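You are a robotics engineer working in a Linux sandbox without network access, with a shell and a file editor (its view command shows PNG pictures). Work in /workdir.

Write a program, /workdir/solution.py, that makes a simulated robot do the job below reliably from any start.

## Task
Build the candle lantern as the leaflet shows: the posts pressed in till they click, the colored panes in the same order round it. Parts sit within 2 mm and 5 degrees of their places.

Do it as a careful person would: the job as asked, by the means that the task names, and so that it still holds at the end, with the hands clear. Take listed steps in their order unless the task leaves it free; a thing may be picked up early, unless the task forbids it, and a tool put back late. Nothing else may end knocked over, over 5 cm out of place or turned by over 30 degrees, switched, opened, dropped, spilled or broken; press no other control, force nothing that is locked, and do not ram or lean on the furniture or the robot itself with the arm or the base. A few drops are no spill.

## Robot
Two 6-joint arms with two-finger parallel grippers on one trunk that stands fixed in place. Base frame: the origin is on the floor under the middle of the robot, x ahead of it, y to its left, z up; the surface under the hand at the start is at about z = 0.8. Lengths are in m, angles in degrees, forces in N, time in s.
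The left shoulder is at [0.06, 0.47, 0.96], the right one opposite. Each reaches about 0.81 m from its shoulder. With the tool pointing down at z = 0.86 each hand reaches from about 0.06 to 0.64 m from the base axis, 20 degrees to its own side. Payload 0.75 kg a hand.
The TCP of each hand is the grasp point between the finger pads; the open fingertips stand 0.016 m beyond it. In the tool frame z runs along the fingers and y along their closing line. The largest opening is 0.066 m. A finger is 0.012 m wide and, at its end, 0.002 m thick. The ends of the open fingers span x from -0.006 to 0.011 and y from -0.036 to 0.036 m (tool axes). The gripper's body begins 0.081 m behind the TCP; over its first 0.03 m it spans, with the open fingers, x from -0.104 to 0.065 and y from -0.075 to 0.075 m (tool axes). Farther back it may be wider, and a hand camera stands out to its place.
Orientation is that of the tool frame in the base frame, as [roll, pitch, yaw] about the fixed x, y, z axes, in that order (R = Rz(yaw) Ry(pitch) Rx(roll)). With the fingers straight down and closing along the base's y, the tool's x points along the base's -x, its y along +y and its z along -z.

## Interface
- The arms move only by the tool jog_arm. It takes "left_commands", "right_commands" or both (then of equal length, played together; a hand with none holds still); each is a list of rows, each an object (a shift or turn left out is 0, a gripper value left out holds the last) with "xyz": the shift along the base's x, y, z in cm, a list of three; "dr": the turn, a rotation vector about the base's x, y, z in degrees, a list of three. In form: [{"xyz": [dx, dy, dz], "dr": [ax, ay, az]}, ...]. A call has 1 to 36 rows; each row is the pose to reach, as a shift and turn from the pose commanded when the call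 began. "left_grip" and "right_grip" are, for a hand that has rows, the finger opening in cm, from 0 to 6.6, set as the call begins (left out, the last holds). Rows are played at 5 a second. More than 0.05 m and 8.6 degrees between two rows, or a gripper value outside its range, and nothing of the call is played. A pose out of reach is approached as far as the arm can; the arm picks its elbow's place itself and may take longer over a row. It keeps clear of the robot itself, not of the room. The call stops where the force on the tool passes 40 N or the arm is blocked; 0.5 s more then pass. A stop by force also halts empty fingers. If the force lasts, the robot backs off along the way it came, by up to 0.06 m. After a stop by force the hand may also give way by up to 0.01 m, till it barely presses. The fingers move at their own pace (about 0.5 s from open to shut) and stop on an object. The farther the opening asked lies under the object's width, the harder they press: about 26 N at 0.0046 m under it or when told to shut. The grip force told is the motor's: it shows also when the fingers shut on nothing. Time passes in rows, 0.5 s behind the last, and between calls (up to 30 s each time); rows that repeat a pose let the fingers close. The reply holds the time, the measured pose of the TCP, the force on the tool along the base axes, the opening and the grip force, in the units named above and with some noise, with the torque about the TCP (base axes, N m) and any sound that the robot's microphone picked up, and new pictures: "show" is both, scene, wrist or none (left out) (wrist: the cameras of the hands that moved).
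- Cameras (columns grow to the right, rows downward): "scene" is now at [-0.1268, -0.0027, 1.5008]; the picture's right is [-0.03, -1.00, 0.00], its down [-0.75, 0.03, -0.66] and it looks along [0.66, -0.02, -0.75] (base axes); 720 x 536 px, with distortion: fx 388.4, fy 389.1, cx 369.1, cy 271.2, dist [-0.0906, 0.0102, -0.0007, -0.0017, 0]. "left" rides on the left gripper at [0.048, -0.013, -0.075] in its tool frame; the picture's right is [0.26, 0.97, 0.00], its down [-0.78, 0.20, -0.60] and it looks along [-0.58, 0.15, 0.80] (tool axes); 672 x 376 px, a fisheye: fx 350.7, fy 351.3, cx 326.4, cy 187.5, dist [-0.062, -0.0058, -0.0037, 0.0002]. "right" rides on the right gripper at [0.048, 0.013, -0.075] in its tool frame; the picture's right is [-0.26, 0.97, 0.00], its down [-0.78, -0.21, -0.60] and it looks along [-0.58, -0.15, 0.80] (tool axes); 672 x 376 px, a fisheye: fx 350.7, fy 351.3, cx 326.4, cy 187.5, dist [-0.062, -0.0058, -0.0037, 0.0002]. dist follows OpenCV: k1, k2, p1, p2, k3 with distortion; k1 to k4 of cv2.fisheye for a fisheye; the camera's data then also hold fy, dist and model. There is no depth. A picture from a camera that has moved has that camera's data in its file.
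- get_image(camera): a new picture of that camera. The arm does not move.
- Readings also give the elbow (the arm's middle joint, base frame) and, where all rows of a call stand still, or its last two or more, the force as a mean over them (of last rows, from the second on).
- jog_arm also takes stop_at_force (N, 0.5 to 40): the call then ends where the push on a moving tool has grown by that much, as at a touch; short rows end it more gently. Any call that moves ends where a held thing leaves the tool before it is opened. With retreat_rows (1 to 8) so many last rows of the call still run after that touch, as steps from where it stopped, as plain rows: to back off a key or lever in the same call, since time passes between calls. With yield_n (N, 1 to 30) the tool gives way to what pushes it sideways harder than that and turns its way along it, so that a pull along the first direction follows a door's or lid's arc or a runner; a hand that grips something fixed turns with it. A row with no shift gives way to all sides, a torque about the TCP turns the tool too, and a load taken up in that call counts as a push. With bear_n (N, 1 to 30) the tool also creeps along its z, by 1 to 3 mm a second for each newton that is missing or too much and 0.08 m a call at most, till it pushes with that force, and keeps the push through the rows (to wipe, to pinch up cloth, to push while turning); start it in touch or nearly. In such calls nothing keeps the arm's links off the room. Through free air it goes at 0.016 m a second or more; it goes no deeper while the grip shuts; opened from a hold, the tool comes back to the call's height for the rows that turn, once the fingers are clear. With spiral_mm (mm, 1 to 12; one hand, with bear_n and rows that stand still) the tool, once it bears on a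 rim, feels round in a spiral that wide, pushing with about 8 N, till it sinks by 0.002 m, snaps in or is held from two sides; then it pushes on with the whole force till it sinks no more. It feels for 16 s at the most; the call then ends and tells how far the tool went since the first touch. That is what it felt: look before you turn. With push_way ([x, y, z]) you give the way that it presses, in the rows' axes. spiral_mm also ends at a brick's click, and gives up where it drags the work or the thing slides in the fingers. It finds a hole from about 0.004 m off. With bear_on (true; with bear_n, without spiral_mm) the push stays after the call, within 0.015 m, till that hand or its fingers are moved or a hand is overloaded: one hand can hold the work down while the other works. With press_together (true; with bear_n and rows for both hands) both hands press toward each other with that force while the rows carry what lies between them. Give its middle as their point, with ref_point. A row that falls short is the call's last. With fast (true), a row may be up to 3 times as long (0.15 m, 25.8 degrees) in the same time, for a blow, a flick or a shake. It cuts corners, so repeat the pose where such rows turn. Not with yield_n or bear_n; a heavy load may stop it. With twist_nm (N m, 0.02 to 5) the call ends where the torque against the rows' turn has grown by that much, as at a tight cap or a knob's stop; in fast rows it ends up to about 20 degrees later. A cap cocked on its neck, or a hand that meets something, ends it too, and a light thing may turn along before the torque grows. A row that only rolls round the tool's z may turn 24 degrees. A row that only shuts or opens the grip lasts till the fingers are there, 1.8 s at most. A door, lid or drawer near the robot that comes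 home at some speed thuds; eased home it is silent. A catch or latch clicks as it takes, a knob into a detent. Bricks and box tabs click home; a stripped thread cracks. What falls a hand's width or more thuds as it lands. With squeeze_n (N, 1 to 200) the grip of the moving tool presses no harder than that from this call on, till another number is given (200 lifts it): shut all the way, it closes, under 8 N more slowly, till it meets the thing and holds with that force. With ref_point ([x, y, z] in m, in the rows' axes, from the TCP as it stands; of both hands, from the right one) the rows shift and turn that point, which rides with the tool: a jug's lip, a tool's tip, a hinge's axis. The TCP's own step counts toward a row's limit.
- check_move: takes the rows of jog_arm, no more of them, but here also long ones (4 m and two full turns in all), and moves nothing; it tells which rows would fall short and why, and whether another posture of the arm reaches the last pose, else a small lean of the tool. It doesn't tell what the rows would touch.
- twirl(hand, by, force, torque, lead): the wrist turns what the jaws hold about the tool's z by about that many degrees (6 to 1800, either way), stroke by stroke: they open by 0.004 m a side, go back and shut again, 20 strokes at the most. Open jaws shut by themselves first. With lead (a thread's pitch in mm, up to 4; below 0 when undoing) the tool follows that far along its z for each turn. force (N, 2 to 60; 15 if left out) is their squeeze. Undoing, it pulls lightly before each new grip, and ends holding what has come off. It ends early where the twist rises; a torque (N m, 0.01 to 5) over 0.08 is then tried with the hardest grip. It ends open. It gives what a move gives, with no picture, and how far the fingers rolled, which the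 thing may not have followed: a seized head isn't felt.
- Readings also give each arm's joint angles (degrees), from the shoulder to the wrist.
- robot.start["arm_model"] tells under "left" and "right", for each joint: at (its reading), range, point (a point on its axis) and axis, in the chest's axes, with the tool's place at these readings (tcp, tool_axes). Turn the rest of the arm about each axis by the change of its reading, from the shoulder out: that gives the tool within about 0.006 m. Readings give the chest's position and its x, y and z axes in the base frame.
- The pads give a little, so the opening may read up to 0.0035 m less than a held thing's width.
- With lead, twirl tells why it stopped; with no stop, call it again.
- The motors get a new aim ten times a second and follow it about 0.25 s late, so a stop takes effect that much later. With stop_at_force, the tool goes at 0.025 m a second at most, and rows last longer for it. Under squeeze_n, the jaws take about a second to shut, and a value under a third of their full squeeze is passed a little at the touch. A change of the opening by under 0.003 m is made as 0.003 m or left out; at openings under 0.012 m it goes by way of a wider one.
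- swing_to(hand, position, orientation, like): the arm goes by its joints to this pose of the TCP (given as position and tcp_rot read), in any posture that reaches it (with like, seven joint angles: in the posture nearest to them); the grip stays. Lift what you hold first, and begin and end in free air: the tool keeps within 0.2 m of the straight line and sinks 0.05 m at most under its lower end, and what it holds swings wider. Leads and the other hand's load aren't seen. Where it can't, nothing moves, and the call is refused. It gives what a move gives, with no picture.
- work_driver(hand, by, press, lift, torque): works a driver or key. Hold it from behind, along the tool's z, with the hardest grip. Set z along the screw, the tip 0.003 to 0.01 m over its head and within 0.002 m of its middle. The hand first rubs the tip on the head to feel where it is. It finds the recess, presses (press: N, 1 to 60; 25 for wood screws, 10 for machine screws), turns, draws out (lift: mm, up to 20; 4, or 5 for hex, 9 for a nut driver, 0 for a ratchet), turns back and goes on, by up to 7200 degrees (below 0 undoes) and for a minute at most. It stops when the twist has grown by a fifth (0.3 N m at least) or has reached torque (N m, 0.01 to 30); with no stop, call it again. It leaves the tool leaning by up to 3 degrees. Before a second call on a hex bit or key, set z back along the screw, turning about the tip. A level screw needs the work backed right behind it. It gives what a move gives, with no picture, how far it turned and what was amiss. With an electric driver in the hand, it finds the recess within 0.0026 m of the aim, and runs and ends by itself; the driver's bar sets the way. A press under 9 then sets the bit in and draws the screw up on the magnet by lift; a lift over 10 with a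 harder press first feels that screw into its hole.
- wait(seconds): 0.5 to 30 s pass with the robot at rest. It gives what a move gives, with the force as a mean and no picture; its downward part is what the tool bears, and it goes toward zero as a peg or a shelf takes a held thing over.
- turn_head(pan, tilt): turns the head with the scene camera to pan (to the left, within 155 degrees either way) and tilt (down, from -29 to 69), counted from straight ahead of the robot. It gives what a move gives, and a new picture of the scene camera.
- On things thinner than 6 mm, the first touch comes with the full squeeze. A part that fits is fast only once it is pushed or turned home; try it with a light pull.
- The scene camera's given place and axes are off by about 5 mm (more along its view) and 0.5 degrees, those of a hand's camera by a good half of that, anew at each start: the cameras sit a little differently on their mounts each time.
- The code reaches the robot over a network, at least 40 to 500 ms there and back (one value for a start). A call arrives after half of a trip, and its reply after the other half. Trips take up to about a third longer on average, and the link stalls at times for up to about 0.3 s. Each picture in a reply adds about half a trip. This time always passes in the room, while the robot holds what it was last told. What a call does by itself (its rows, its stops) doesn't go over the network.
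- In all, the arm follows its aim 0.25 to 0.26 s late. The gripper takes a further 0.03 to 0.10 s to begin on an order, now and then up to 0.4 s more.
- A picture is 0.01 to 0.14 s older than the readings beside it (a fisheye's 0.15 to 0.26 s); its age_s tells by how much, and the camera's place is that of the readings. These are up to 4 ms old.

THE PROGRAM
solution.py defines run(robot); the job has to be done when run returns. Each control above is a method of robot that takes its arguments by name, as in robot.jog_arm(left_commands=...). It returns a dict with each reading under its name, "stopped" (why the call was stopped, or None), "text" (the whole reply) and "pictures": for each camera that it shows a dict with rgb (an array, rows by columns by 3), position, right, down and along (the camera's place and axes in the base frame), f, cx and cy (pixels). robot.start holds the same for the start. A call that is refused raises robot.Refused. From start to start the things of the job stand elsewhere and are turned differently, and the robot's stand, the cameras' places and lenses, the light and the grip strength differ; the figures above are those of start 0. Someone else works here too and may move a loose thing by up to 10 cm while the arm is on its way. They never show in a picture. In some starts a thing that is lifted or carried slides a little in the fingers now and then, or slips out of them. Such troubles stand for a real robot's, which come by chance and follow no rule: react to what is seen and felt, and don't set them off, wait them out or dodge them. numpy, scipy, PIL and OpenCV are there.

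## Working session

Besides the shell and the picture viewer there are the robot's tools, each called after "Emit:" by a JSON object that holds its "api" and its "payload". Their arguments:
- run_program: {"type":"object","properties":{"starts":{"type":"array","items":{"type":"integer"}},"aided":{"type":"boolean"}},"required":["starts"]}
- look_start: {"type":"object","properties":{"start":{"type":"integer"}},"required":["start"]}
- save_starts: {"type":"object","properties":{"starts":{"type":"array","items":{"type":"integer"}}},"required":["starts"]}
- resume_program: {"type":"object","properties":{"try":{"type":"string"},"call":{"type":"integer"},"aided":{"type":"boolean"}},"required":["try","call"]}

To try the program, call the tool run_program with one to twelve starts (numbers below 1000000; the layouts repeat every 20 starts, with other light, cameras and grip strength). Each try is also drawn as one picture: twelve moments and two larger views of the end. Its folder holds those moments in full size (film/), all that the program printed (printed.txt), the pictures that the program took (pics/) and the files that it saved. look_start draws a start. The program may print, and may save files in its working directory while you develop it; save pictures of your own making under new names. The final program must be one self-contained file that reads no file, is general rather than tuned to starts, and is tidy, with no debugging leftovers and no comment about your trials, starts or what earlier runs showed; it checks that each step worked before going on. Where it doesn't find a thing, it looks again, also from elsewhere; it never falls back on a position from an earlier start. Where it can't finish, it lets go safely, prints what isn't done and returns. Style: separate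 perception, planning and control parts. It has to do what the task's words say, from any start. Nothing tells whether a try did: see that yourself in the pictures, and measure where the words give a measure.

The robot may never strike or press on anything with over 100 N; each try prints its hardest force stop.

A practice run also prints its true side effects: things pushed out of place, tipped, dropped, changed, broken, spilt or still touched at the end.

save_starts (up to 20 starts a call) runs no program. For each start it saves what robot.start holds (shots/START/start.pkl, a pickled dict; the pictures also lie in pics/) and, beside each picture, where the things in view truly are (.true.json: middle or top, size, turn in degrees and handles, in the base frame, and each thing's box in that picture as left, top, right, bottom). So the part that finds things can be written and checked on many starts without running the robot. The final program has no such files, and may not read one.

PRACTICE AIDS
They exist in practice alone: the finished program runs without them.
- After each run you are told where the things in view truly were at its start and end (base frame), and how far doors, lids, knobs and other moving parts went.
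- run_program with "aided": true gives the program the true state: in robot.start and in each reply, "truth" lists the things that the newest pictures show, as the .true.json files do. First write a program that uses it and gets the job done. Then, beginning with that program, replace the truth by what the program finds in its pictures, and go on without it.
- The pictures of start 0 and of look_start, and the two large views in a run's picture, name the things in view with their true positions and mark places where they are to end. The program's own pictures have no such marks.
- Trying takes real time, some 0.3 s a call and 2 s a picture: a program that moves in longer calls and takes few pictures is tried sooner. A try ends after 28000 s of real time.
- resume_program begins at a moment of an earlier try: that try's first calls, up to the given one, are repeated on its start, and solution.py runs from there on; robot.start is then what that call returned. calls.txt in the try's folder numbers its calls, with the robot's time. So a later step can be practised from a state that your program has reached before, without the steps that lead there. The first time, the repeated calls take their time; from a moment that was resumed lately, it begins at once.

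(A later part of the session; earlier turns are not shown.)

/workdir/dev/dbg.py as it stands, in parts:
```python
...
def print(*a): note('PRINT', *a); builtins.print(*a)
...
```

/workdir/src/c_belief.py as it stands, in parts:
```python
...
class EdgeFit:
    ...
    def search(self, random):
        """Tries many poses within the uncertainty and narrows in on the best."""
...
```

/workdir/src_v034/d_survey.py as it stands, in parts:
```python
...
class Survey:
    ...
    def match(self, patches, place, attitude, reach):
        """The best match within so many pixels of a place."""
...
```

```bash
cd /workdir && sed -n 290,520p src/p_job.py
```

```text
                raise Mishap(f"the {step.name} cannot be brought over its place")
            if descent.landings > 1 and miss < 0.7 * kind.play:
                break
        return miss < 2 * kind.play

    def enter(self, step, seat, descent):
        """Dips the part on its place, and round about it, till it goes in."""
        arm, kind = self.arms[step.hand], step.kind
        for offset in self.planner.dip_offsets(step, seat, self.DIPS):
            if not self.line_up(step, seat, descent, offset):
                continue
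            free = arm.force[2]
            descent.sink(descent.height + 7 * MM)
            note('  SINK', offset / MM, (self.foot_ends(step, seat) / MM).round(2).tolist(), 'F', arm.force, 'free', free, 'q', arm.joints / DEG)
            if arm.force[2] - free < 6 and self.foot_ends(step, seat)[:, 2].max() < -3.5 * MM:
                self.check_both(step)
                note('  seen', (self.foot_ends(step, seat) / MM).round(2).tolist())
                ends = self.foot_ends(step, seat)
                if ends[:, 2].max() < -3 * MM and np.abs(ends[:, :2]).max() < kind.play + 1.5 * MM:
                    return
            self.belief.doubt("plinth", spread(0.7, 0, 0, 0.5))
        raise Mishap(f"the {step.name} does not go in")

    def lower(self, step, seat, descent):
        """Takes the part down as far as the fingers can follow."""
        arm, kind = self.arms[step.hand], step.kind
        height = self.planner.release_height(kind, self.tool_for(step, seat, 0))
        for tries_left in (3, 2, 1, 0):
            ends = self.foot_ends(step, seat)
            way = ends[:, 2].mean() + kind.depth - height
            status(arm, 'lowered'); note((ends / MM).round(2).tolist(), 'release', height)
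            if way < 2.5 * MM + kind.glide / 3 and np.abs(ends[:, 1]).max() < 3 * MM:
                return
            if not tries_left:
                raise Mishap(f"the {step.name} sticks on its way down")
            if kind.glide:
                arm.move(self.tool_for(step, seat, height), stride=8 * MM)
            else:
                descent.sink(np.clip(way, 0, 5 * MM))
            self.check_both(step)

    def click(self, arm, point):
        """Presses ever harder at a point till there is a click, or till the fingers slide."""
        heights = []
        for force in range(8, 37, 4):
            if self.rig.heard("snap") or (heights and heights[0] - heights[-1] > 7 * MM):
                break
            arm.press(point, force)
            heights.append(arm.tool[2, 3])
            status(arm, '  press %d z %.1f' % (force, (heights[-1] - heights[0]) / MM))
        arm.relax()

    def push_home(self, step):
        """Unless it has clicked, presses a post that stands in its socket down with the fingertips."""
        arm, pin = self.arms[step.hand], KINDS["pin"]
        for _ in range(2):
            hold = None if self.rig.heard("snap") else self.planner.choose_push(step)
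            if hold is not None:
                note('NO CLICK')
                self.reach_for(step.hand, step.name, hold, ["plinth", step.name], pin.opening)
                arm.grip(pin.width + 2 * MM)
                self.click(arm, apply(self.belief.pose(step.name), Z * 100 * MM))
                self.let_go(step.hand, pin)
        if not self.rig.heard("snap"):
            self.doubts.append(f"the {step.name} stands in its socket but was not heard to click")

    def suppose_seated(self, step, seat):
        self.belief.place(step.name, step.kind.shape, self.belief.pose("plinth") @ seat, spread(1, 1.5, 1, 1), "plinth")

    def sits(self, step, seat, sighting):
        miss = step_of(inverse(seat) @ self.belief.relative(step.name, "plinth"))
        note('RESULT', step.name, sighting, fmt(nudge(miss)), true_offset(self, step.name, seat))
        return sighting.clear and np.all(np.abs(miss) < spread(2, 2.5, 3, 5))

    def confirm(self, step, seat, *sightings):
        """Tells whether the part, supposed to be seated, is truly seen there; if so, it rides with the lantern."""
        glances = self.glances(step.hand, self.belief.middle(step.name), "plinth", step.name)
        for seen in itertools.chain(sightings, glances):
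            if self.sits(step, seat, seen[step.name]):
                break
            self.suppose_seated(step, seat)
        else:
            del self.belief.bodies[step.name]
            return False
        if step.kind.clicks:
            self.push_home(step)
        doubt = spread(0, 0, 0, 0) if step.kind.clicks else spread(0.3, 0.1, 0.1, 0.3)
        self.belief.place(step.name, step.kind.shape, self.belief.pose("plinth") @ seat, doubt, "plinth")
        return True

    def fit(self, step):
        """Puts the held part into its seat, lets go and checks that it sits there."""
        seat = self.planner.choose_seat(step)
        if seat is None:
            raise Mishap(f"the {step.name}'s place is out of reach")
        self.carry(step, seat)
        descent = Descent(self.arms[step.hand])
        self.enter(step, seat, descent)
        self.lower(step, seat, descent)
        if step.kind.clicks:
            self.click(self.arms[step.hand], self.foot(step))
        self.suppose_seated(step, seat)
        self.belief.doubt("plinth", spread(1.5, 0, 0, 1))
        self.let_go(step.hand, step.kind)
        if not self.confirm(step, seat, self.arms[OTHER[step.hand]].look("plinth", step.name)):
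            raise Mishap(f"the {step.name} is not in its place")

    # Sliding the lantern

    def stroke(self, hand, name, hold, stands):
        """Takes the lantern by one of its parts and slides it through the stands."""
        arm = self.arms[hand]
        note('stroke', hand, name, fmt(hold @ DOWN), fmt(stands[0]), fmt(stands[-1]))
        self.orient(hand)
        company = ["plinth"] if name in self.belief.pieces("plinth") else ["plinth", name]
        self.reach_for(hand, name, hold, company, kind_of(name).opening)
        arm.grip(0)
        status(arm, 'gripped')
        held = inverse(self.planner.lantern) @ arm.tool

        def stand():
            pose = arm.tool @ inverse(held)
            return level(*pose[:2, 3], stands[-1][2, 3], yaw_of(pose))

        arm.move(*(stands[1:] @ held))
        status(arm, 'slid'); note(fmt(stand()))
        arm.move(stands[-1] @ inverse(stand()) @ stands[-1] @ held)
        arm.relax()
        status(arm, 'slid more'); note(fmt(stand()))
        self.belief.place("plinth", PLINTH, stand() @ inverse(self.planner.quarter), spread(4, 0.5, 0.2, 4))
        self.let_go(hand, kind_of(name))
        self.inspect(hand, "plinth", 1, MATS)
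        note('slid to', fmt(self.planner.lantern), 'goal', fmt(stands[-1]))

    def slide(self, goal, favourite):
        """Slides the lantern to a stand, stroke by stroke, if possible with the favourite hand."""
        for _ in range(4):
            distance, angle = gap_between(self.planner.lantern, goal)
            stroke = self.planner.choose_stroke(goal, favourite) if distance > 12 * MM or angle > 7 * DEG else None
            if stroke is None:
                return
            self.stroke(*stroke)

    # The whole

    def fell_into_place(self, step):
        """Looks whether a part that has left the hand sits in its seat."""
        seat = self.planner.quarter @ step.seat
        self.suppose_seated(step, seat)
        return self.confirm(step, seat)

    def get_ready(self, step):
        """Slides the lantern as the coming steps need and takes the part. Tells whether that is held so as to fit."""
        if self.holds(step) and step.kind.rescues and self.planner.held_badly(step):
            return False
        for _ in range(3):
            goal = self.planner.better_stand([later for later in self.steps if later.hand == step.hand])
            if goal is None:
                break
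            self.slide(goal, step.hand)
        hold = None if self.holds(step) else self.planner.choose_hold(step)
        if hold is not None:
            self.take(step, step.kind, hold)
        return self.holds(step)

    def do(self, step, again):
        """One try at a step, from wherever an earlier one may have left the part."""
        if again or step.name not in self.belief.bodies:
            self.start_afresh(step)
        self.orient(OTHER[step.hand] if self.holds(step) else step.hand)
        if not self.holds(step):
            if step.name in self.origins and self.fell_into_place(step):
                return
            self.seek(step)
        for tries_left in (3, 2, 1, 0):
            if self.get_ready(step):
                return self.fit(step)
            if not (tries_left and step.kind.rescues):
                raise Mishap(f"the {step.name} is out of reach")
            self.set_right(step)

    def start_afresh(self, step):
        """Frees the hands from whatever they touch, keeps a part that is still held, and looks round."""
        if step.name in self.planner.seated() or self.holds(step) and not self.feels_held(step):
            del self.belief.bodies[step.name]
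        for hand, arm in self.arms.items():
            if not self.belief.children(hand) and arm.opening < 54 * MM:
                arm.grip(arm.opening + 12 * MM, may_stop=True)
        for hand in (OTHER[step.hand], step.hand):
            self.park(hand)
            self.arms[hand].anchor()
        self.survey()

    def clear_up(self, step):
        """Puts back what is still held and takes both hands away."""
        if self.holds(step) and self.feels_held(step):
            self.attempt("putting a part back", self.set_down, step, self.origins[step.name])
        for hand in (OTHER[step.hand], step.hand):
            self.attempt(f"taking the {hand} hand away", self.park, hand)

    @staticmethod
    def attempt(doing, action, *arguments):
        """Tells whether an action went through. A fit or a search that breaks down counts as a mishap, too."""
        try:
            action(*arguments)
        except (Mishap, ValueError, cv2.error) as mishap:
            print(f"While {doing}: {mishap}.")
            return False
        return True

    def build(self):
        """Does the steps in their order, and leaves the hands empty and clear."""
        step, failures = self.steps[0], 0
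        while self.steps and failures < self.TRIES:
            step, self.planner.blur = self.steps[0], failures
            note('=====', step.name)
            if self.attempt(f"fitting the {step.name}", self.do, step, failures > 0):
                self.steps.pop(0)
                failures = 0
            else:
                failures += 1
        self.clear_up(step)


def run(robot):
    builder = Builder(robot)
    builder.build()
    left = builder.doubts + [f"the {step.name} is not fitted" for step in builder.steps]
    print(f"Not done: {'; '.join(left)}." if left else "The lantern is built.")
```

```bash
cd /workdir; diff -r src_v034 src; cat dev/slip.py
```

```text
diff -r src_v034/c_belief.py src/c_belief.py
38,39c38,39
<     slack: np.ndarray = None  # how far it may have slid unnoticed
<     fast: bool = False        # it is one piece with its parent
---
>     slacks: tuple = ()  # how far it may have slid unnoticed, each with the match below which that is tried
>     fast: bool = False  # it is one piece with its parent
76,77c76,79
<     GRIP_SLACK = np.array([3 * MM, 0.3 * MM, 4 * MM, 0.5 * DEG, 4 * DEG, 0.5 * DEG])
<     TABLE_SLACK, GUESS_SPREAD = spread(6, 0, 0, 4), spread(9, 3, 5, 11)
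---
>     GUESS_SPREAD = spread(9, 3, 5, 11)
>     TABLE_SLACKS = ((spread(6, 0, 0, 4), 0.93),)
>     GRIP_SLACKS = ((np.array([3 * MM, 0.3 * MM, 4 * MM, 0.5 * DEG, 4 * DEG, 0.5 * DEG]), 0.93),
>                    (np.array([11 * MM, 0.3 * MM, 14 * MM, 0.5 * DEG, 13 * DEG, 0.5 * DEG]), 0.8))
110,111c112,113
<         slack = self.GRIP_SLACK if parent in HANDS else None if parent else self.TABLE_SLACK
<         self.bodies[name] = Body(shape, inverse(self.pose(parent)) @ pose, parent, slack, fast=not deviations.any())
---
>         slacks = self.GRIP_SLACKS if parent in HANDS else () if parent else self.TABLE_SLACKS
>         self.bodies[name] = Body(shape, inverse(self.pose(parent)) @ pose, parent, slacks, fast=not deviations.any())
283c285
<         camera = (hand, "mount")
---
>         camera, body = (hand, "mount"), self.bodies.get(name, Body(shape, shift()))
285c287,289
<         if name in self.bodies and self.bodies[name].slack is not None and fit.sighting.match < 0.93:
---
>         for slack, good_match in body.slacks:
>             if fit.sighting.match >= good_match:
>                 break
287c291
<             self.doubt(name, self.bodies[name].slack)
---
>             self.doubt(name, slack)
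289c293
<             telling = moved.sighting.points >= 45 or self.bodies[name].parent == hand
---
>             telling = moved.sighting.points >= 45 or body.parent == hand
294c298
<         if fit.sighting:
---
>         if fit.sighting.clear if body.parent in HANDS else fit.sighting:
"""offline: the belief about a held part is put wrong as by a slip; does the look find it again?"""
exec(open('/workdir/dev/lib.py').read())
import re, copy, collections
def note(*a): pass
which, kinds, runs = sys.argv[1], sys.argv[2].split(','), sys.argv[3:]
rng = np.random.default_rng(0); res = collections.defaultdict(list)
for run in runs:
    name = None; want = None
    for l in open(run + '/out.txt'):
        m = re.match(r'hold (.*?) \[', l)
        if m: name = m[1]
        if l.startswith('gripped') and which == 'own': want = name
        if l.startswith('held') and which == 'side': want = name
        if l.startswith('stroke'): name = None
        m = re.match(r'  look (\d+) (\w+) (.*)', l)
        if m and want and want in m[3]:
            kind = want.split()[-1]; n = want; want = None
            if kind not in kinds: continue
            B, pic, hand, names = lookdata(run, int(m[1]))
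            if B.bodies[n].parent not in HANDS: continue
            holder = B.bodies[n].parent
            G = copy.deepcopy(B); G.observe(hand, pic, names); good = G.relative(n, holder)
            for size, angle in ((0, 0), (10, 6), (20, 14), (28, 20)):
                C = copy.deepcopy(B); down = -B.pose(holder)[2, :3] * (1, 0, 1)
                a = angle * rng.choice([-1, 1]) * DEG * (1 if kind in ('pane', 'top') else .4)
                size *= {'pane': 1, 'post': 1, 'candle': .5, 'top': .3}[kind]
                C.bodies[n].pose = inverse(shift(*down * size * MM) @ turn(Y * a)) @ C.bodies[n].pose
                t0 = time.process_time(); s = C.observe(hand, pic, names)[n]
                e = step_of(inverse(good) @ C.relative(n, holder)); err = np.linalg.norm(e[:3]) / MM
                res[kind, angle].append((s.match, err, time.process_time() - t0))
for k, v in sorted(res.items()):
    v = np.array(v); ok = v[:, 1] < 3; clear = v[:, 0] > .66
    print(k, len(v), 'right', (ok & clear).sum(), 'wrong but clear', [(round(a, 2), round(b)) for a, b, _ in v[~ok & clear].tolist()], 'unclear', (~clear).sum(), 'cpu %.1f' % v[:, 2].mean())
```

```bash
cd /workdir && cat src/d_survey.py; cat dev/lib.py; cat dev/mk.sh; cat dev/y2.py; ls dev runs | head -150
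```

```text
class Match(NamedTuple):
    """How well a part's silhouette, at a place and in an attitude, covers its colours in a picture."""
    score: float
    place: np.ndarray
    attitude: np.ndarray


class Guess(NamedTuple):
    """Where a survey takes a part to be, and how far that may be off."""
    pose: np.ndarray
    deviations: np.ndarray

    @property
    def rough(self):
        return self.deviations[0] > 4 * MM


class Survey:
    """Finds parts in a picture of the head's camera by their colours and silhouettes."""

    # Logarithms, counted from the mat's colour: red and blue over green, their spreads, and the range of green.
    COLOURS = {"mat": (0.0, 0.0, 0.025, 0.025, -0.45, 0.08), "table": (0.26, -0.24, 0.035, 0.04, -0.45, 0.3),
               "walnut": (0.4, -0.28, 0.045, 0.07, -1.0, -0.35), "white": (0.11, -0.06, 0.05, 0.07, -0.15, 0.55),
               "gold": (0.26, -0.76, 0.09, 0.18, -1.1, -0.2), "pink": (0.31, -0.02, 0.05, 0.05, -0.7, 0.1),
               "blue": (-0.09, 0.22, 0.05, 0.06, -0.6, 0.15), "green": (-0.05, -0.21, 0.05, 0.055, -0.7, 0.1),
               "yellow": (0.21, -0.47, 0.045, 0.08, -0.25, 0.35), "other": (0.1, 0.0, 0.25, 0.25, -2.0, 0.6)}
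    FEATURES = np.array([[1, 0, 0], [-1, -1, 1], [0, 1, 0]])
    TILE, MARGIN = 0.06, 300
    MAT_ERROR, FALLEN_ERROR, BUMP_ERROR = spread(3, 0.5, 0.2, 1), spread(8, 3, 5, 8), spread(4, 0, 8, 2)
    RACKS = {"post": (0, MM * np.array([(55, y, 12) for y in (-105, -35, 35, 105)])),
             "pane": (1, MM * np.array([(x, -65, 0) for x in (-75, -25, 25, 75)]))}

    def __init__(self, picture, earlier=None):
        """Whatever an earlier survey has left unexplained is taken for clutter."""
        self.picture, self.view = picture, inverse(picture.pose)
        self.maps = self.colour_maps()
        self.covered = 1 - self.maps["mat"] - self.maps["table"]
        self.floors = []
        self.mats = self.find_mats()
        self.floors = [(mat, MAT_HALF) for mat in self.mats]
        self.covered = np.zeros_like(self.covered)
        if earlier and gap_between(picture.pose, earlier.picture.pose)[1] < 0.2 * DEG:
            for colour, clutter in earlier.maps.items():
                self.maps[colour] *= 1 - cv2.dilate(clutter, np.ones((2, 2)))

    def pixels(self, points):
        return self.picture.project(apply(self.view, points)) + self.MARGIN

    def colour_maps(self):
        """For each colour, how surely each pixel has it. The mats serve as the white balance."""
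        ground = np.mgrid[0.28:0.62:0.01, -0.5:0.5:0.01, TABLE:1].reshape(3, -1).T
        logs = np.log(self.picture.sample(self.pixels(ground) - self.MARGIN).clip(0) + 8)
        red, blue, bright = (logs @ self.FEATURES).T
        wood = red - blue > np.median(red - blue)
        mat = np.median(logs[(red < np.median(red[wood]) - 0.15) & (bright > np.median(bright[wood]) - 0.5)], axis=0)
        logs, odds = np.log(self.picture.rgb + 8), {}
        for colour, (red, blue, red_spread, blue_spread, darkest, brightest) in self.COLOURS.items():
            light = np.clip(logs[..., 1:2] - mat[1], darkest, brightest)
            misses = (logs - np.minimum(mat + light + (red, 0, blue), np.log(255 + 8))) @ self.FEATURES
            squares = np.sum((misses / (red_spread, blue_spread, 0.06)) ** 2, axis=2)
            odds[colour] = (1 + squares / 8) ** -5.5 / (red_spread * blue_spread * (brightest - darkest))
        total = sum(odds.values())
        return {colour: np.pad(np.float32(value / total), self.MARGIN) for colour, value in odds.items()}

    def resting(self, place, attitude):
        """The pose of a part that rests at this place: on the plinth, on a mat or on the bare table."""
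        height = max((frame[2, 3] for frame, half in self.floors if within(frame, half, place)), default=TABLE)
        return shift(*place[:2], height) @ attitude

    def silhouette(self, patches, pose):
        """The corner in the picture and, by colour, the masks of convex patches (corners, colours) at this pose."""
        corners, colours = apply(pose, patches[0]), patches[1]
        outlines, names = self.pixels(corners), sorted(set(colours))
        corner = outlines.min((0, 1)).astype(int) - 4
        canvas = np.zeros((outlines.max((0, 1)).astype(int) + 6 - corner)[::-1], np.uint8)
        for k in np.argsort(-np.linalg.norm(apply(self.view, corners.mean(1)), axis=1)):
            hull = cv2.convexHull(np.int32((outlines[k] - corner) * 16))
            cv2.fillConvexPoly(canvas, hull, 1 + names.index(colours[k]), shift=4)
        return corner, {name: np.float32(canvas == 1 + k) for k, name in enumerate(names) if np.any(canvas == 1 + k)}

    def match(self, patches, place, attitude, reach):
        """The best match within so many pixels of a place."""
        pose = self.resting(place, attitude)
        (left, top), masks = self.silhouette(patches, pose)
        outside, scores = 1 - sum(masks.values()), 0
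        window = np.s_[top - reach:top + outside.shape[0] + reach, left - reach:left + outside.shape[1] + reach]
        for colour, mask in masks.items():
            seen = self.maps[colour][window]
            own = cv2.matchTemplate(np.maximum(seen, 0.3 * self.covered[window]), mask, cv2.TM_CCORR)
            spill = cv2.matchTemplate(seen, cv2.dilate(mask, np.ones((7, 7))) * outside, cv2.TM_CCORR)
            scores += np.sqrt(mask.sum()) * own / (mask.sum() + spill)
        _, score, _, best = cv2.minMaxLoc(scores / sum(np.sqrt(mask.sum()) for mask in masks.values()))
        here, *aside = self.pixels(pose[:3, 3] + MM * np.array([0 * X, X, Y]))
        offset = np.linalg.solve((aside - here).T, np.array(best) - reach)
        return Match(score, place + MM * np.r_[offset, 0], attitude)

    def search(self, patches, attitudes, zone):
        """Score and pose of the best match in a zone (frame, half sides): tile by tile, then by ever finer turns."""
        frame, half = zone[0], np.array(zone[1])
        tile = min(self.TILE, 2 * half.min())
        reach, matches = int(tile / (3.2 * MM)), []

        def best(candidates, count):
            inside = [match for match in candidates if within(frame, half + 0.02, match.place)]
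            return sorted(inside, key=lambda match: -match.score)[:count]

        def nearby(match, step):
            return [self.match(patches, match.place, turn(Z * yaw) @ match.attitude, 3) for yaw in (0, -step, step)]

        rows = [(np.arange(count) - (count - 1) / 2) * tile for count in np.ceil(2 * half / tile)]
        for place in apply(frame, list(itertools.product(*rows, [0]))):
            if (self.picture.shows(self.pixels(place) - self.MARGIN)
                    and self.match(patches, place, attitudes[0], reach).score > 0.15):
                matches += best([self.match(patches, place, attitude, reach) for attitude in attitudes], 1)
        for step in (8, 4, 2, 1) if len(attitudes) > 1 else ():
            matches = [finer for match in best(matches, 4) for finer in best(nearby(match, step * DEG), 1)]
        score, place, attitude = next(iter(best(matches, 1)), Match(0, frame[:3, 3], attitudes[0]))
        return score, self.resting(place, attitude)

    def explain(self, patches, pose):
        """Takes a part that is found out of the colour maps."""
        (left, top), masks = self.silhouette(patches, pose)
        mask = cv2.dilate(sum(masks.values()), np.ones((3, 3)))
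        window = np.s_[top:top + mask.shape[0], left:left + mask.shape[1]]
        self.covered[window] = np.maximum(self.covered[window], mask)
        for colour in {*masks, "gold"}:
            self.maps[colour][window] *= 1 - mask

    @staticmethod
    def patches(parts):
        """The corners and the colours of the solids of parts (name, shape, pose)."""
        solids = [(apply(pose, np.resize(solid.corners(), (24, 3))), solid.colour or name.split()[0])
                  for name, shape, pose in parts for solid in shape.solids]
        return np.array([corners for corners, _ in solids]), [colour for _, colour in solids]

    def find_mats(self):
        """The mat of the posts and that of the panes, if both are seen."""
        attitudes = [level(0, 0, MAT_TOP - TABLE, yaw * DEG) for yaw in (0, -12, 12, -24, 24)]
        found = [self.search(self.patches([("mat", MAT, shift())]), attitudes, (shift(0.45, y, TABLE), (0.2, 0.2)))
                 for y in (0.3, -0.25)]
        return [pose for score, pose in found] if min(score for score, _ in found) > 0.35 else []

    def whereabouts(self, kind, heading):
        """How a kind of part may rest, the usual way first: the least score, the attitudes, the zone and the error."""
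        posts, panes = self.mats
        bench = between(posts, panes, 0.5) @ shift(x=0.01), (0.19, gap_between(posts, panes)[0] / 2 + 0.26)
        post_rack, pane_rack = (posts @ shift(x=0.055), (0.005, 0.12)), (panes @ shift(y=-0.065), (0.09, 0.015))
        plinth = level(0, 0, PLINTH_TOP - TABLE, heading - 37.5 * DEG)
        return {
            "plinth": [(0.4, turned(plinth, 90, 15), bench, spread(3, 0.5, 0.2, 2))],
            "top": [(0.4, turned(shift(), 180, 15), bench, spread(3, 3, 3, 2))],
            "candle": [(0.52, [shift()] * 2, bench, spread(5, 4, 10, 0.1)),
                       (0.35, turned(CANDLE_LYING, 360, 30), bench, self.FALLEN_ERROR)],
            "post": [(0.33, [level(0, 0, 12 * MM, yaw_of(posts))], post_rack, spread(2.5, 1, 1.5, 3)),
                     (0.38, turned(POST_LYING, 180, 15), bench, self.FALLEN_ERROR),
                     (0.4, [POST_STANDING] * 2, bench, spread(7, 2, 6, 20))],
            "pane": [(0.33, [level(0, 0, 0, yaw_of(panes) + 90 * DEG)], pane_rack, spread(2, 1, 1.5, 1.5)),
                     (0.4, turned(PANE_LYING, 180, 15), bench, self.FALLEN_ERROR)],
        }[kind]

    def racked(self, kind, pose):
        """The pose, put at the nearest place of the part's rack."""
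        mat, places = self.RACKS[kind]
        places = apply(self.mats[mat], places)
        return posed(pose, places[np.linalg.norm(places - pose[:3, 3], axis=1).argmin()])

    def find(self, name, shape, fixed=(), heading=0.0, thorough=False):
        """Guesses at the pose of a part, which may have others (name, shape, pose) fixed to it.

        The first match will do, unless the search is thorough and the part is in no rack.
        """
        kind, patches, guesses = name.split()[-1], self.patches([(name, shape, shift()), *fixed]), []
        ways = self.whereabouts(kind, heading)
        for _ in range(1 + thorough):
            for index, (least, attitudes, zone, deviations) in enumerate(ways):
                score, pose = self.search(patches, attitudes, zone)
                self.score = score
                if score > least and index == 0 and kind in self.RACKS:
                    self.explain(patches, pose)
                    return [Guess(self.racked(kind, pose), np.hypot(deviations, thorough * self.BUMP_ERROR))]
                if score > least:
                    guesses.append(Guess(pose, deviations))
                    if not thorough:
                        break
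            for guess in guesses:
                self.explain(patches, guess.pose)
        return guesses

    def find_lantern(self, fixed, heading):
        """Guesses at the plinth, with the parts on it, turned by no more than an eighth from a heading."""
        guesses = self.find("plinth", PLINTH, fixed, heading)
        self.floors += [(guess.pose, PLINTH_HALF) for guess in guesses]
        return guesses
import glob,pickle,json,sys,time
from scipy.optimize import least_squares
exec(''.join(open(f).read() for f in sorted(glob.glob('/workdir/src/[a-y]_*.py'))))
np.set_printoptions(linewidth=200,suppress=True,precision=2)
def rtool(r,h): return posed(Rotation.from_euler('xyz',r[h+'_tcp_rot'],degrees=True).as_matrix(),r[h+'_position'])
def drawpts(pic,sets,scale=2,gamma=0.7):
    im=cv2.resize((255*(np.clip(pic.rgb[:,:,::-1],0,255)/255.)**gamma).astype(np.uint8),None,fx=scale,fy=scale,interpolation=cv2.INTER_CUBIC)
    for uv,col in sets:
        for u in np.asarray(uv).reshape(-1,2):
            if np.all(np.abs(u)<5000): cv2.circle(im,tuple(np.round(((u+0.5)*scale-0.5)*16).astype(int)),14,col,-1,cv2.LINE_AA,4)
    return im
def sheet(path,ims,cols):
    H=max(i.shape[0] for i in ims);W=max(i.shape[1] for i in ims);M=np.zeros((-(-len(ims)//cols)*H,cols*W,3),np.uint8)
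    for k,im in enumerate(ims): r,c=divmod(k,cols); M[r*H:r*H+im.shape[0],c*W:c*W+im.shape[1]]=im
    cv2.imwrite(path,M)
def label(im,t,y=14): cv2.putText(im,t,(4,y),0,0.5,(0,0,255),1); return im
def commands(L,h):
    """per call: (index, list of commanded joints per row, reply)"""
    K=Linkage(h); aim=rtool(L[0][2],h); out=[]
    for i,(n,k,r) in enumerate(L):
        if n=='swing_to' and k['hand']==h: aim=posed(Rotation.from_euler('xyz',k['orientation'],degrees=True).as_matrix(),k['position']); out.append((i,np.array([K.solve(aim)]),r)) if 'like' in k else 0
        if h+'_commands' in k:
            P=[posed(turn(np.array(c['dr'])*DEG)@aim,aim[:3,3]+np.array(c['xyz'])/100) for c in k[h+'_commands']]; aim=P[-1]
            if r['stopped']: aim=rtool(r,h)
            out.append((i,np.array([K.solve(p) for p in P]),r))
    return out
class _R: pass
def armof(h):
    a=Arm.__new__(Arm); a.linkage=Linkage(h); return a
SHAPES=lambda n: MAT if n in MATS else kind_of(n).shape
def loadpic(path):
    d=json.load(open(path[:-4]+'.json')); d['rgb']=cv2.imread(path)[:,:,::-1]; return d
def lookdata(run,n):
    """belief before look n, the picture, hand, names"""
    hand,names,before=pickle.load(open(f'{run}/bel_{n:03d}.pkl','rb')); mean,cov,blocks,bodies,joints,openings,mounts=pickle.loads(before)
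    B=Belief(mounts); B.mean,B.covariance,B.blocks,B.joints,B.openings=mean,cov,blocks,joints,openings
    for k,b in bodies.items(): B.bodies[k]=Body(SHAPES(k),b[0],b[1],Belief.GRIP_SLACKS if b[1] in HANDS else () if b[1] else Belief.TABLE_SLACKS,b[3])
    L=pickle.load(open(run+'/log.pkl','rb')); k=sum(1 for x in L[:n+1] if x[0]=='get_image' and x[1]['camera']==hand)
    return B,Picture(loadpic(sorted(glob.glob(f'{run}/pics/*_{hand}.png'))[k])),hand,names
def zoom(pic,sets,centre,half,size=600,flip=True):
    s=size/(2*half); x,y=centre
    M=np.array([[s,0,-(x-half)*s+(s-1)/2*0],[0,s,-(y-half)*s]]); im=cv2.warpAffine((255*(pic.rgb[:,:,::-1]/255.)**.7).astype(np.uint8),M,(size,size),flags=cv2.INTER_CUBIC)
    for uv,col in sets:
        for u in np.asarray(uv).reshape(-1,2):
            if np.all(np.abs(u)<3000): cv2.circle(im,tuple(np.round((M@[*u,1])*16).astype(int).tolist()),18,col,-1,cv2.LINE_AA,4)
    return im[::-1,::-1].copy() if flip else im
#!/bin/bash
cd /workdir; cat src/[a-y]_*.py dev/truth.py dev/dbg.py "$@" > solution.py; python3 -m py_compile solution.py && echo built
def experiment(robot):
    b = Builder(robot)
    try: b.build()
    except Exception:
        import traceback; print(traceback.format_exc())
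    print('END', b.rig.reply['time_s'], 'left', [s.name for s in b.steps])
dev:
an2.py
an3.py
an4.py
an5.py
an6.py
an7.py
an8.py
an9.py
c1.py
c2.py
crop.py
dbg.py
e1.py
e2.py
e3.py
e4.py
e5.py
e6.py
ed.py
explib.py
f1.py
f2.py
f3.py
final.py
grid.py
ja.py
k1.py
k2.py
k3.py
k4.py
kin0.py
kin1.py
lay.py
lg.py
lib.py
m1.py
m2.py
m3.py
m4.py
mk.sh
mock.py
mock2.py
mont.py
p1.py
p2.py
p3.py
plot.py
reach.py
s1.py
s2.py
s3.py
s4.py
s5.py
short.py
slides.py
slip.py
sm.py
tm.py
tr.py
truth.py
v0.py
x1.py
x2.py
x3.py
x4.py
x5.py
x6.py
y1.py
y2.py
y3.py
y4.py
y4c.py
y5.py

runs:
002_start0
003_start0
004_start0
005_start0
006_start0
007_start0
008_start0
008_start11
008_start2
009_start0
009_start4
009_start8
010_start18
010_start4
011_start18
011_start4
011_start7
012_start18
012_start4
013_start4
014_start4
015_start4
016_start0
017_start4
018_start0
018_start11
018_start2
021_start1
021_start11
021_start12
021_start6
022_start11
022_start21
022_start30
022_start34
022_start35
022_start37
022_start38
022_start39
023_start21
023_start30
023_start35
023_start38
024_start13
024_start14
024_start17
024_start19
024_start32
024_start38
025_start15
025_start16
025_start20
025_start22
025_start24
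025_start26
025_start27
025_start3
025_start5
025_start52
025_start58
025_start9
026_start66
026_start72
027_start60
027_start61
027_start64
027_start67
027_start68
027_start70
027_start71
027_start73
027_start74
027_start77
027_start78
```

```bash
cd /workdir && cat dev/dbg.py dev/ed.py dev/lg.py dev/short.py; ls runs | sed -n '75,200p' | tr '\n' ' '; sed -n 1,40p runs/034_start1010/out.txt | cut -c1-220
```

```text
# ---- development helpers
import pickle, time
np.set_printoptions(linewidth=200, suppress=True, precision=2)
class Logged:
    def __init__(s, robot):
        s.r, s.start, s.Refused, s.log = robot, robot.start, robot.Refused, [('start', {}, robot.start)]
    def __getattr__(s, name):
        def f(**kw):
            out = getattr(s.r, name)(**kw)
            s.log.append((name, kw, out))
            return out
        return f
    def save(s):
        slim = [(n, k, {a: b for a, b in r.items() if a != 'pictures'}) for n, k, r in s.log]
        pickle.dump(slim, open('log.pkl', 'wb'))
def truth_of(reply, name, near=None):
    ts = [t for t in reply.get('truth', []) if name in t['name']]
    if near is not None: ts.sort(key=lambda t: np.linalg.norm(np.array(t['centre'][:2]) - near[:2]))
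    return [(t['centre'], t['yaw'], t['tilt']) for t in ts[:1]]
def fmt(T):
    s = step_of(T); return '%s mm %s deg' % ((s[:3] / MM).round(2), (s[3:] / DEG).round(1))
def overlay(belief, hand, picture, names, tag):
    im = cv2.resize((255 * (picture.rgb[:, :, ::-1] / 255.) ** .7).astype(np.uint8), None, fx=2, fy=2, interpolation=cv2.INTER_CUBIC)
    for k, n in enumerate(names):
        T = belief.relative(n, (hand, 'mount')); P, D = belief.visible_edges(picture, (hand, 'mount'), n, belief.compound(n), T)
        for u in picture.project(apply(T, P)):
            cv2.circle(im, tuple(np.round(((u + .5) * 2 - .5) * 16).astype(int).tolist()), 14, [(0, 255, 0), (255, 255, 0), (255, 0, 255), (0, 255, 255)][k % 4], -1, cv2.LINE_AA, 4)
    cv2.imwrite('ov_%s.jpg' % tag, im[::-1, ::-1])
real_observe, LOGGED = Belief.observe, []
def dbg_observe(self, hand, pic, names):
    n = len(LOGGED[-1].log) - 1
    before = pickle.dumps((self.mean, self.covariance, self.blocks, {k: (b.pose, b.parent, None, b.fast) for k, b in self.bodies.items()}, self.joints, self.openings, self.mounts))
    open('bel_%03d.pkl' % n, 'wb').write(pickle.dumps((hand, names, before)))
    seen = real_observe(self, hand, pic, names)
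    overlay(self, hand, pic, names, '%03d_%s' % (n, hand))
    note('  look', n, hand, ' '.join('%s:%d/%.2f' % (k, v.points, v.match) for k, v in seen.items()))
    return seen
Belief.observe = dbg_observe
def status(arm, tag=''):
    r = arm.rig.reply; h = arm.hand
    note(tag, '#%d t%.0f' % (len(arm.rig.robot.log) - 1, r['time_s']), 'F', r[h + '_contact_force'], 'w', r[h + '_width'], r['stopped'] or '', *[(k, r[k]) for k in r if not k.startswith(('left_', 'right_', 'chest', 'head', 'time', 'text', 'truth', 'pict', 'stopp')) and 'allow' not in k])
def run(robot):
    robot = Logged(robot); LOGGED.append(robot)
    try: experiment(robot)
    finally: robot.save()
import builtins
def note(*a): open('out.txt', 'a').write(' '.join(map(str, a)) + '\n')
def print(*a): note('PRINT', *a); builtins.print(*a)
def true_offset(builder, name, seat):
    r = builder.rig.robot.log[-1][2]; tr = r.get('truth') or []
    pl = [true_pose(t)[1] for t in tr if t['name'] == 'lantern plinth']
    P = builder.belief.pose('plinth') @ seat
    ts = [t for t in tr if t['name'] in TRUE_KINDS and name.endswith(true_pose(t)[0])]
    if not ts: return 'no truth'
    t = min(ts, key=lambda t: np.linalg.norm(true_pose(t)[1][:3, 3] - P[:3, 3]))
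    return 'true', t['centre'], t['yaw'], t['tilt'], ('rel', (apply(inverse(pl[0]), true_pose(t)[1][:3, 3]) / MM).round(1).tolist()) if pl else ''
def sub(path, old, new, count=1):
    path='/workdir/src/'+{'a':'a_geometry','b':'b_picture','c':'c_belief','d':'d_survey','g':'g_plan','m':'m_arm','p':'p_job'}[path]+'.py'
    s=open(path).read(); assert s.count(old)>=1,(path,old); open(path,'w').write(s.replace(old,new,count))
def cut(path, start, end, new):
    path='/workdir/src/'+{'a':'a_geometry','b':'b_picture','c':'c_belief','d':'d_survey','g':'g_plan','m':'m_arm','p':'p_job'}[path]+'.py'
    s=open(path).read(); a=s.index(start); b=s.index(end,a) if end else len(s); open(path,'w').write(s[:a]+new+s[b:])
import sys,re
run=sys.argv[1]; a=int(sys.argv[2]) if len(sys.argv)>2 else 0; b=int(sys.argv[3]) if len(sys.argv)>3 else 10**6
out=[]
for i,l in enumerate(open(f'/workdir/runs/{run}/out.txt')):
    if not a<=i<b: continue
    l=l.rstrip()
    if l.startswith('survey'):
        d=eval(l[7:]); k=[k for k in d if not k.endswith(('mat','pane','top','second post','third post','fourth post'))]
        l='survey '+' | '.join(n+' '+';'.join(re.sub(r'\.\d*','',re.sub(r'\s+',' ',g)).replace(' mm ','').replace(' deg','') for g in d[n]) for n in k)
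    elif re.match(r'(view|  hover|  press|  seen|left|right|chest|head|stopped in|RESULT|\[\[|lowered)',l): continue
    elif l.startswith('  look'):
        w=l.split(); l='  %s%s '%(w[1],w[2][0])+' '.join(w[3:]).replace(' post','').replace('plinth','pl')
        if out and out[-1][1].startswith('  ') and not out[-1][1].startswith('  SINK'): out[-1][1]+=' |'+l[1:]; continue
    else: l=re.sub(r'\s+',' ',l)[:110]
    out.append([i,l])
for i,l in out: print(i,l[:300])
import sys,glob,re
for r in sorted(glob.glob(f'/workdir/runs/{sys.argv[1]}_*')):
    t=open(r+'/out.txt').read().splitlines()
    print(r.split('/')[-1], ' | '.join(re.sub(r'PRINT (While fitting the )?','',l)[:70] for l in t if l.startswith('PRINT')))
027_start79 028_start80 028_start81 028_start93 029_start100 029_start101 029_start102 029_start103 029_start104 029_start105 029_start106 029_start107 029_start108 029_start109 029_start110 029_start111 030_start67 030_start70 030_start74 030_start80 030_start81 030_start93 031_start61 031_start64 031_start66 031_start68 031_start72 031_start73 032_start64 032_start70 032_start72 032_start75 032_start76 032_start82 033_start63 033_start64 033_start65 033_start75 033_start76 033_start82 034_start1003 034_start1010 034_start1012 034_start1019 035_start1019 036_start1019 037_start1019 038_start1019 039_start1019 040_start71 ===== candle
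survey {'post mat': ['[541.61 322.6  808.  ] mm [0. 0. 0.] deg'], 'pane mat': ['[ 542.33 -300.38  808.  ] mm [ 0.  0. -2.] deg'], 'plinth': ['[497.28  34.12 818.  ] mm [  0.    0.  -12.5] deg'], 'top': ['[ 534.61 -165.37
view left cam [-0.1   0.08  0.24] tilt 0
  look 7 left plinth:232/0.98 post mat:55/1.00 pane mat:33/0.91
view left cam [-0.03  0.2   0.24] tilt 10
  look 9 left plinth:206/1.00 post mat:68/0.99 pane mat:78/0.92
view left cam [-0.14 -0.    0.24] tilt 0
  look 11 left candle:51/0.88 fourth post:75/0.89 third post:110/1.00
ends [0.68 0.42]
view left cam [-0.1   0.09  0.24] tilt 0
  look 13 left candle:71/0.83 fourth post:52/0.92 third post:0/0.00
ends [0.65 0.37]
inspected 2 [649.02 410.61 803.22] mm [-0.   3.4  4. ] deg
stroke left plinth [-41.   3.   8.] mm [ 0. -0. 90.] deg [493.25  27.88 817.58] mm [ -0.1  -0.  -12.9] deg [494.45  74.95 818.  ] mm [ 0.   0.  -5.4] deg
  look 15 left plinth:152/0.99
  look 17 left plinth:176/0.99
reach plinth [0.05 0.21 0.15] mm [-0.1  0.2 -0.1] deg
gripped #19 t68 F [7.1, -8.1, 3.2] w 0.041 
slid #20 t70 F [-1.4, -1.5, 0.7] w 0.041 
[486.77  65.42 818.  ] mm [ 0.   0.  -6.6] deg
slid more #22 t72 F [0.0, 0.0, 0.2] w 0.041 
[496.71  78.22 818.  ] mm [ 0.  0. -5.] deg
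view left cam [-0.11  0.08  0.23] tilt 0
  look 27 left plinth:203/0.99 post mat:125/0.94 pane mat:24/1.00
slid to [497.04  76.9  818.1 ] mm [ 0.  -0.  -5.1] deg goal [494.45  74.95 818.  ] mm [ 0.   0.  -5.4] deg
hold candle [ 2.58  1.49 42.37] mm [ 1.8 -6.8 30. ] deg tilt 7
  look 29 left candle:100/0.80 fourth post:101/0.91 third post:0/0.00
  look 31 left candle:127/0.81 fourth post:236/0.92 third post:0/0.00
reach candle [-0.14  0.53 -2.13] mm [-0.   0.1 -0.1] deg
gripped #33 t100 F [4.8, -0.9, 1.5] w 0.0357 
  look 35 left candle:184/0.89
held [-0.86 -0.23 -2.39] mm [-0.4  0.2 -0.2] deg
view right cam [-0.18 -0.2   0.16] tilt 30
  look 38 right plinth:172/0.98 candle:40/0.80
  look 40 right plinth:175/0.94 candle:40/0.90
  look 41 left candle:184/0.91 plinth:111/1.00
  look 43 right plinth:171/0.96 candle:38/0.76
  look 44 left candle:183/0.92 plinth:119/0.93
  hover [[-1.93, -0.2, 8.44], [-1.93, -0.2, 8.44]] side 0.42 dq [ 0.03  0.52 -1.08  0.    0.52  0.38]
  look 46 right plinth:172/0.95 candle:37/0.89
```

```bash
cd /workdir && export OMP_NUM_THREADS=1 && cat > dev/st1.py <<'E'
import re,glob,collections,numpy as np
R=collections.defaultdict(list)
for run in sorted(glob.glob('runs/027_*')+glob.glob('runs/025_*')+glob.glob('runs/034_start10[01][0-3]')):
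    name=None
    for l in open(run+'/out.txt'):
        m=re.match(r'hold (.*?) \[',l)
        if m: cand=m[1]
        if l.startswith('held'): name=cand; first=True
        if l.startswith(('RESULT','=====','stroke','PRINT','NO CL')): name=None
        m=re.match(r'  look (\d+) (\w+) (.*)',l)
        if m and name:
            s=re.search(name+r':(\d+)/([\d.]+)',m[3])
            if not s: continue
            hand='right' if name.split()[-1] in('pane','top') else 'left'
            who='own' if m[2]==hand else ('first' if first else 'side')
            if who=='first': first=False
            R[name.split()[-1],who].append((int(s[1]),float(s[2])))
for k,v in sorted(R.items()):
    v=np.array(v); print(k,len(v),'points',np.percentile(v[:,0],[0,5,50,100]),'match',np.percentile(v[:,1],[0,1,5,25,50]).round(2),'unclear',((v[:,1]<=.66)|(v[:,0]<12)).sum())
E
python3 dev/st1.py
```

```text
('candle', 'first') 27 points [37.  37.6 47.  58. ] match [0.8  0.81 0.82 0.9  0.94] unclear 0
('candle', 'own') 145 points [ 87. 135. 174. 213.] match [0.75 0.76 0.79 0.87 0.92] unclear 0
('candle', 'side') 172 points [11.  17.  35.5 58. ] match [0.   0.69 0.77 0.86 0.9 ] unclear 2
('pane', 'first') 105 points [ 57.  74.  95. 135.] match [0.79 0.8  0.85 0.91 0.94] unclear 0
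('pane', 'own') 719 points [  0.   15.9  98.  121. ] match [0.   0.   0.8  0.92 0.95] unclear 25
('pane', 'side') 820 points [  1.  11.  86. 137.] match [0.   0.   0.   0.89 0.93] unclear 48
('post', 'first') 105 points [ 29.  43.  73. 153.] match [0.77 0.82 0.86 0.93 0.96] unclear 0
('post', 'own') 974 points [181. 211. 263. 481.] match [0.78 0.82 0.85 0.89 0.91] unclear 0
('post', 'side') 1077 points [  8.  25.  51. 157.] match [0.   0.6  0.77 0.9  0.94] unclear 19
('top', 'first') 27 points [203.  206.6 240.  303. ] match [0.91 0.91 0.91 0.93 0.95] unclear 0
('top', 'own') 144 points [169. 192. 283. 388.] match [0.74 0.75 0.81 0.85 0.88] unclear 0
('top', 'side') 171 points [197. 207. 239. 298.] match [0.89 0.89 0.91 0.93 0.95] unclear 0
```

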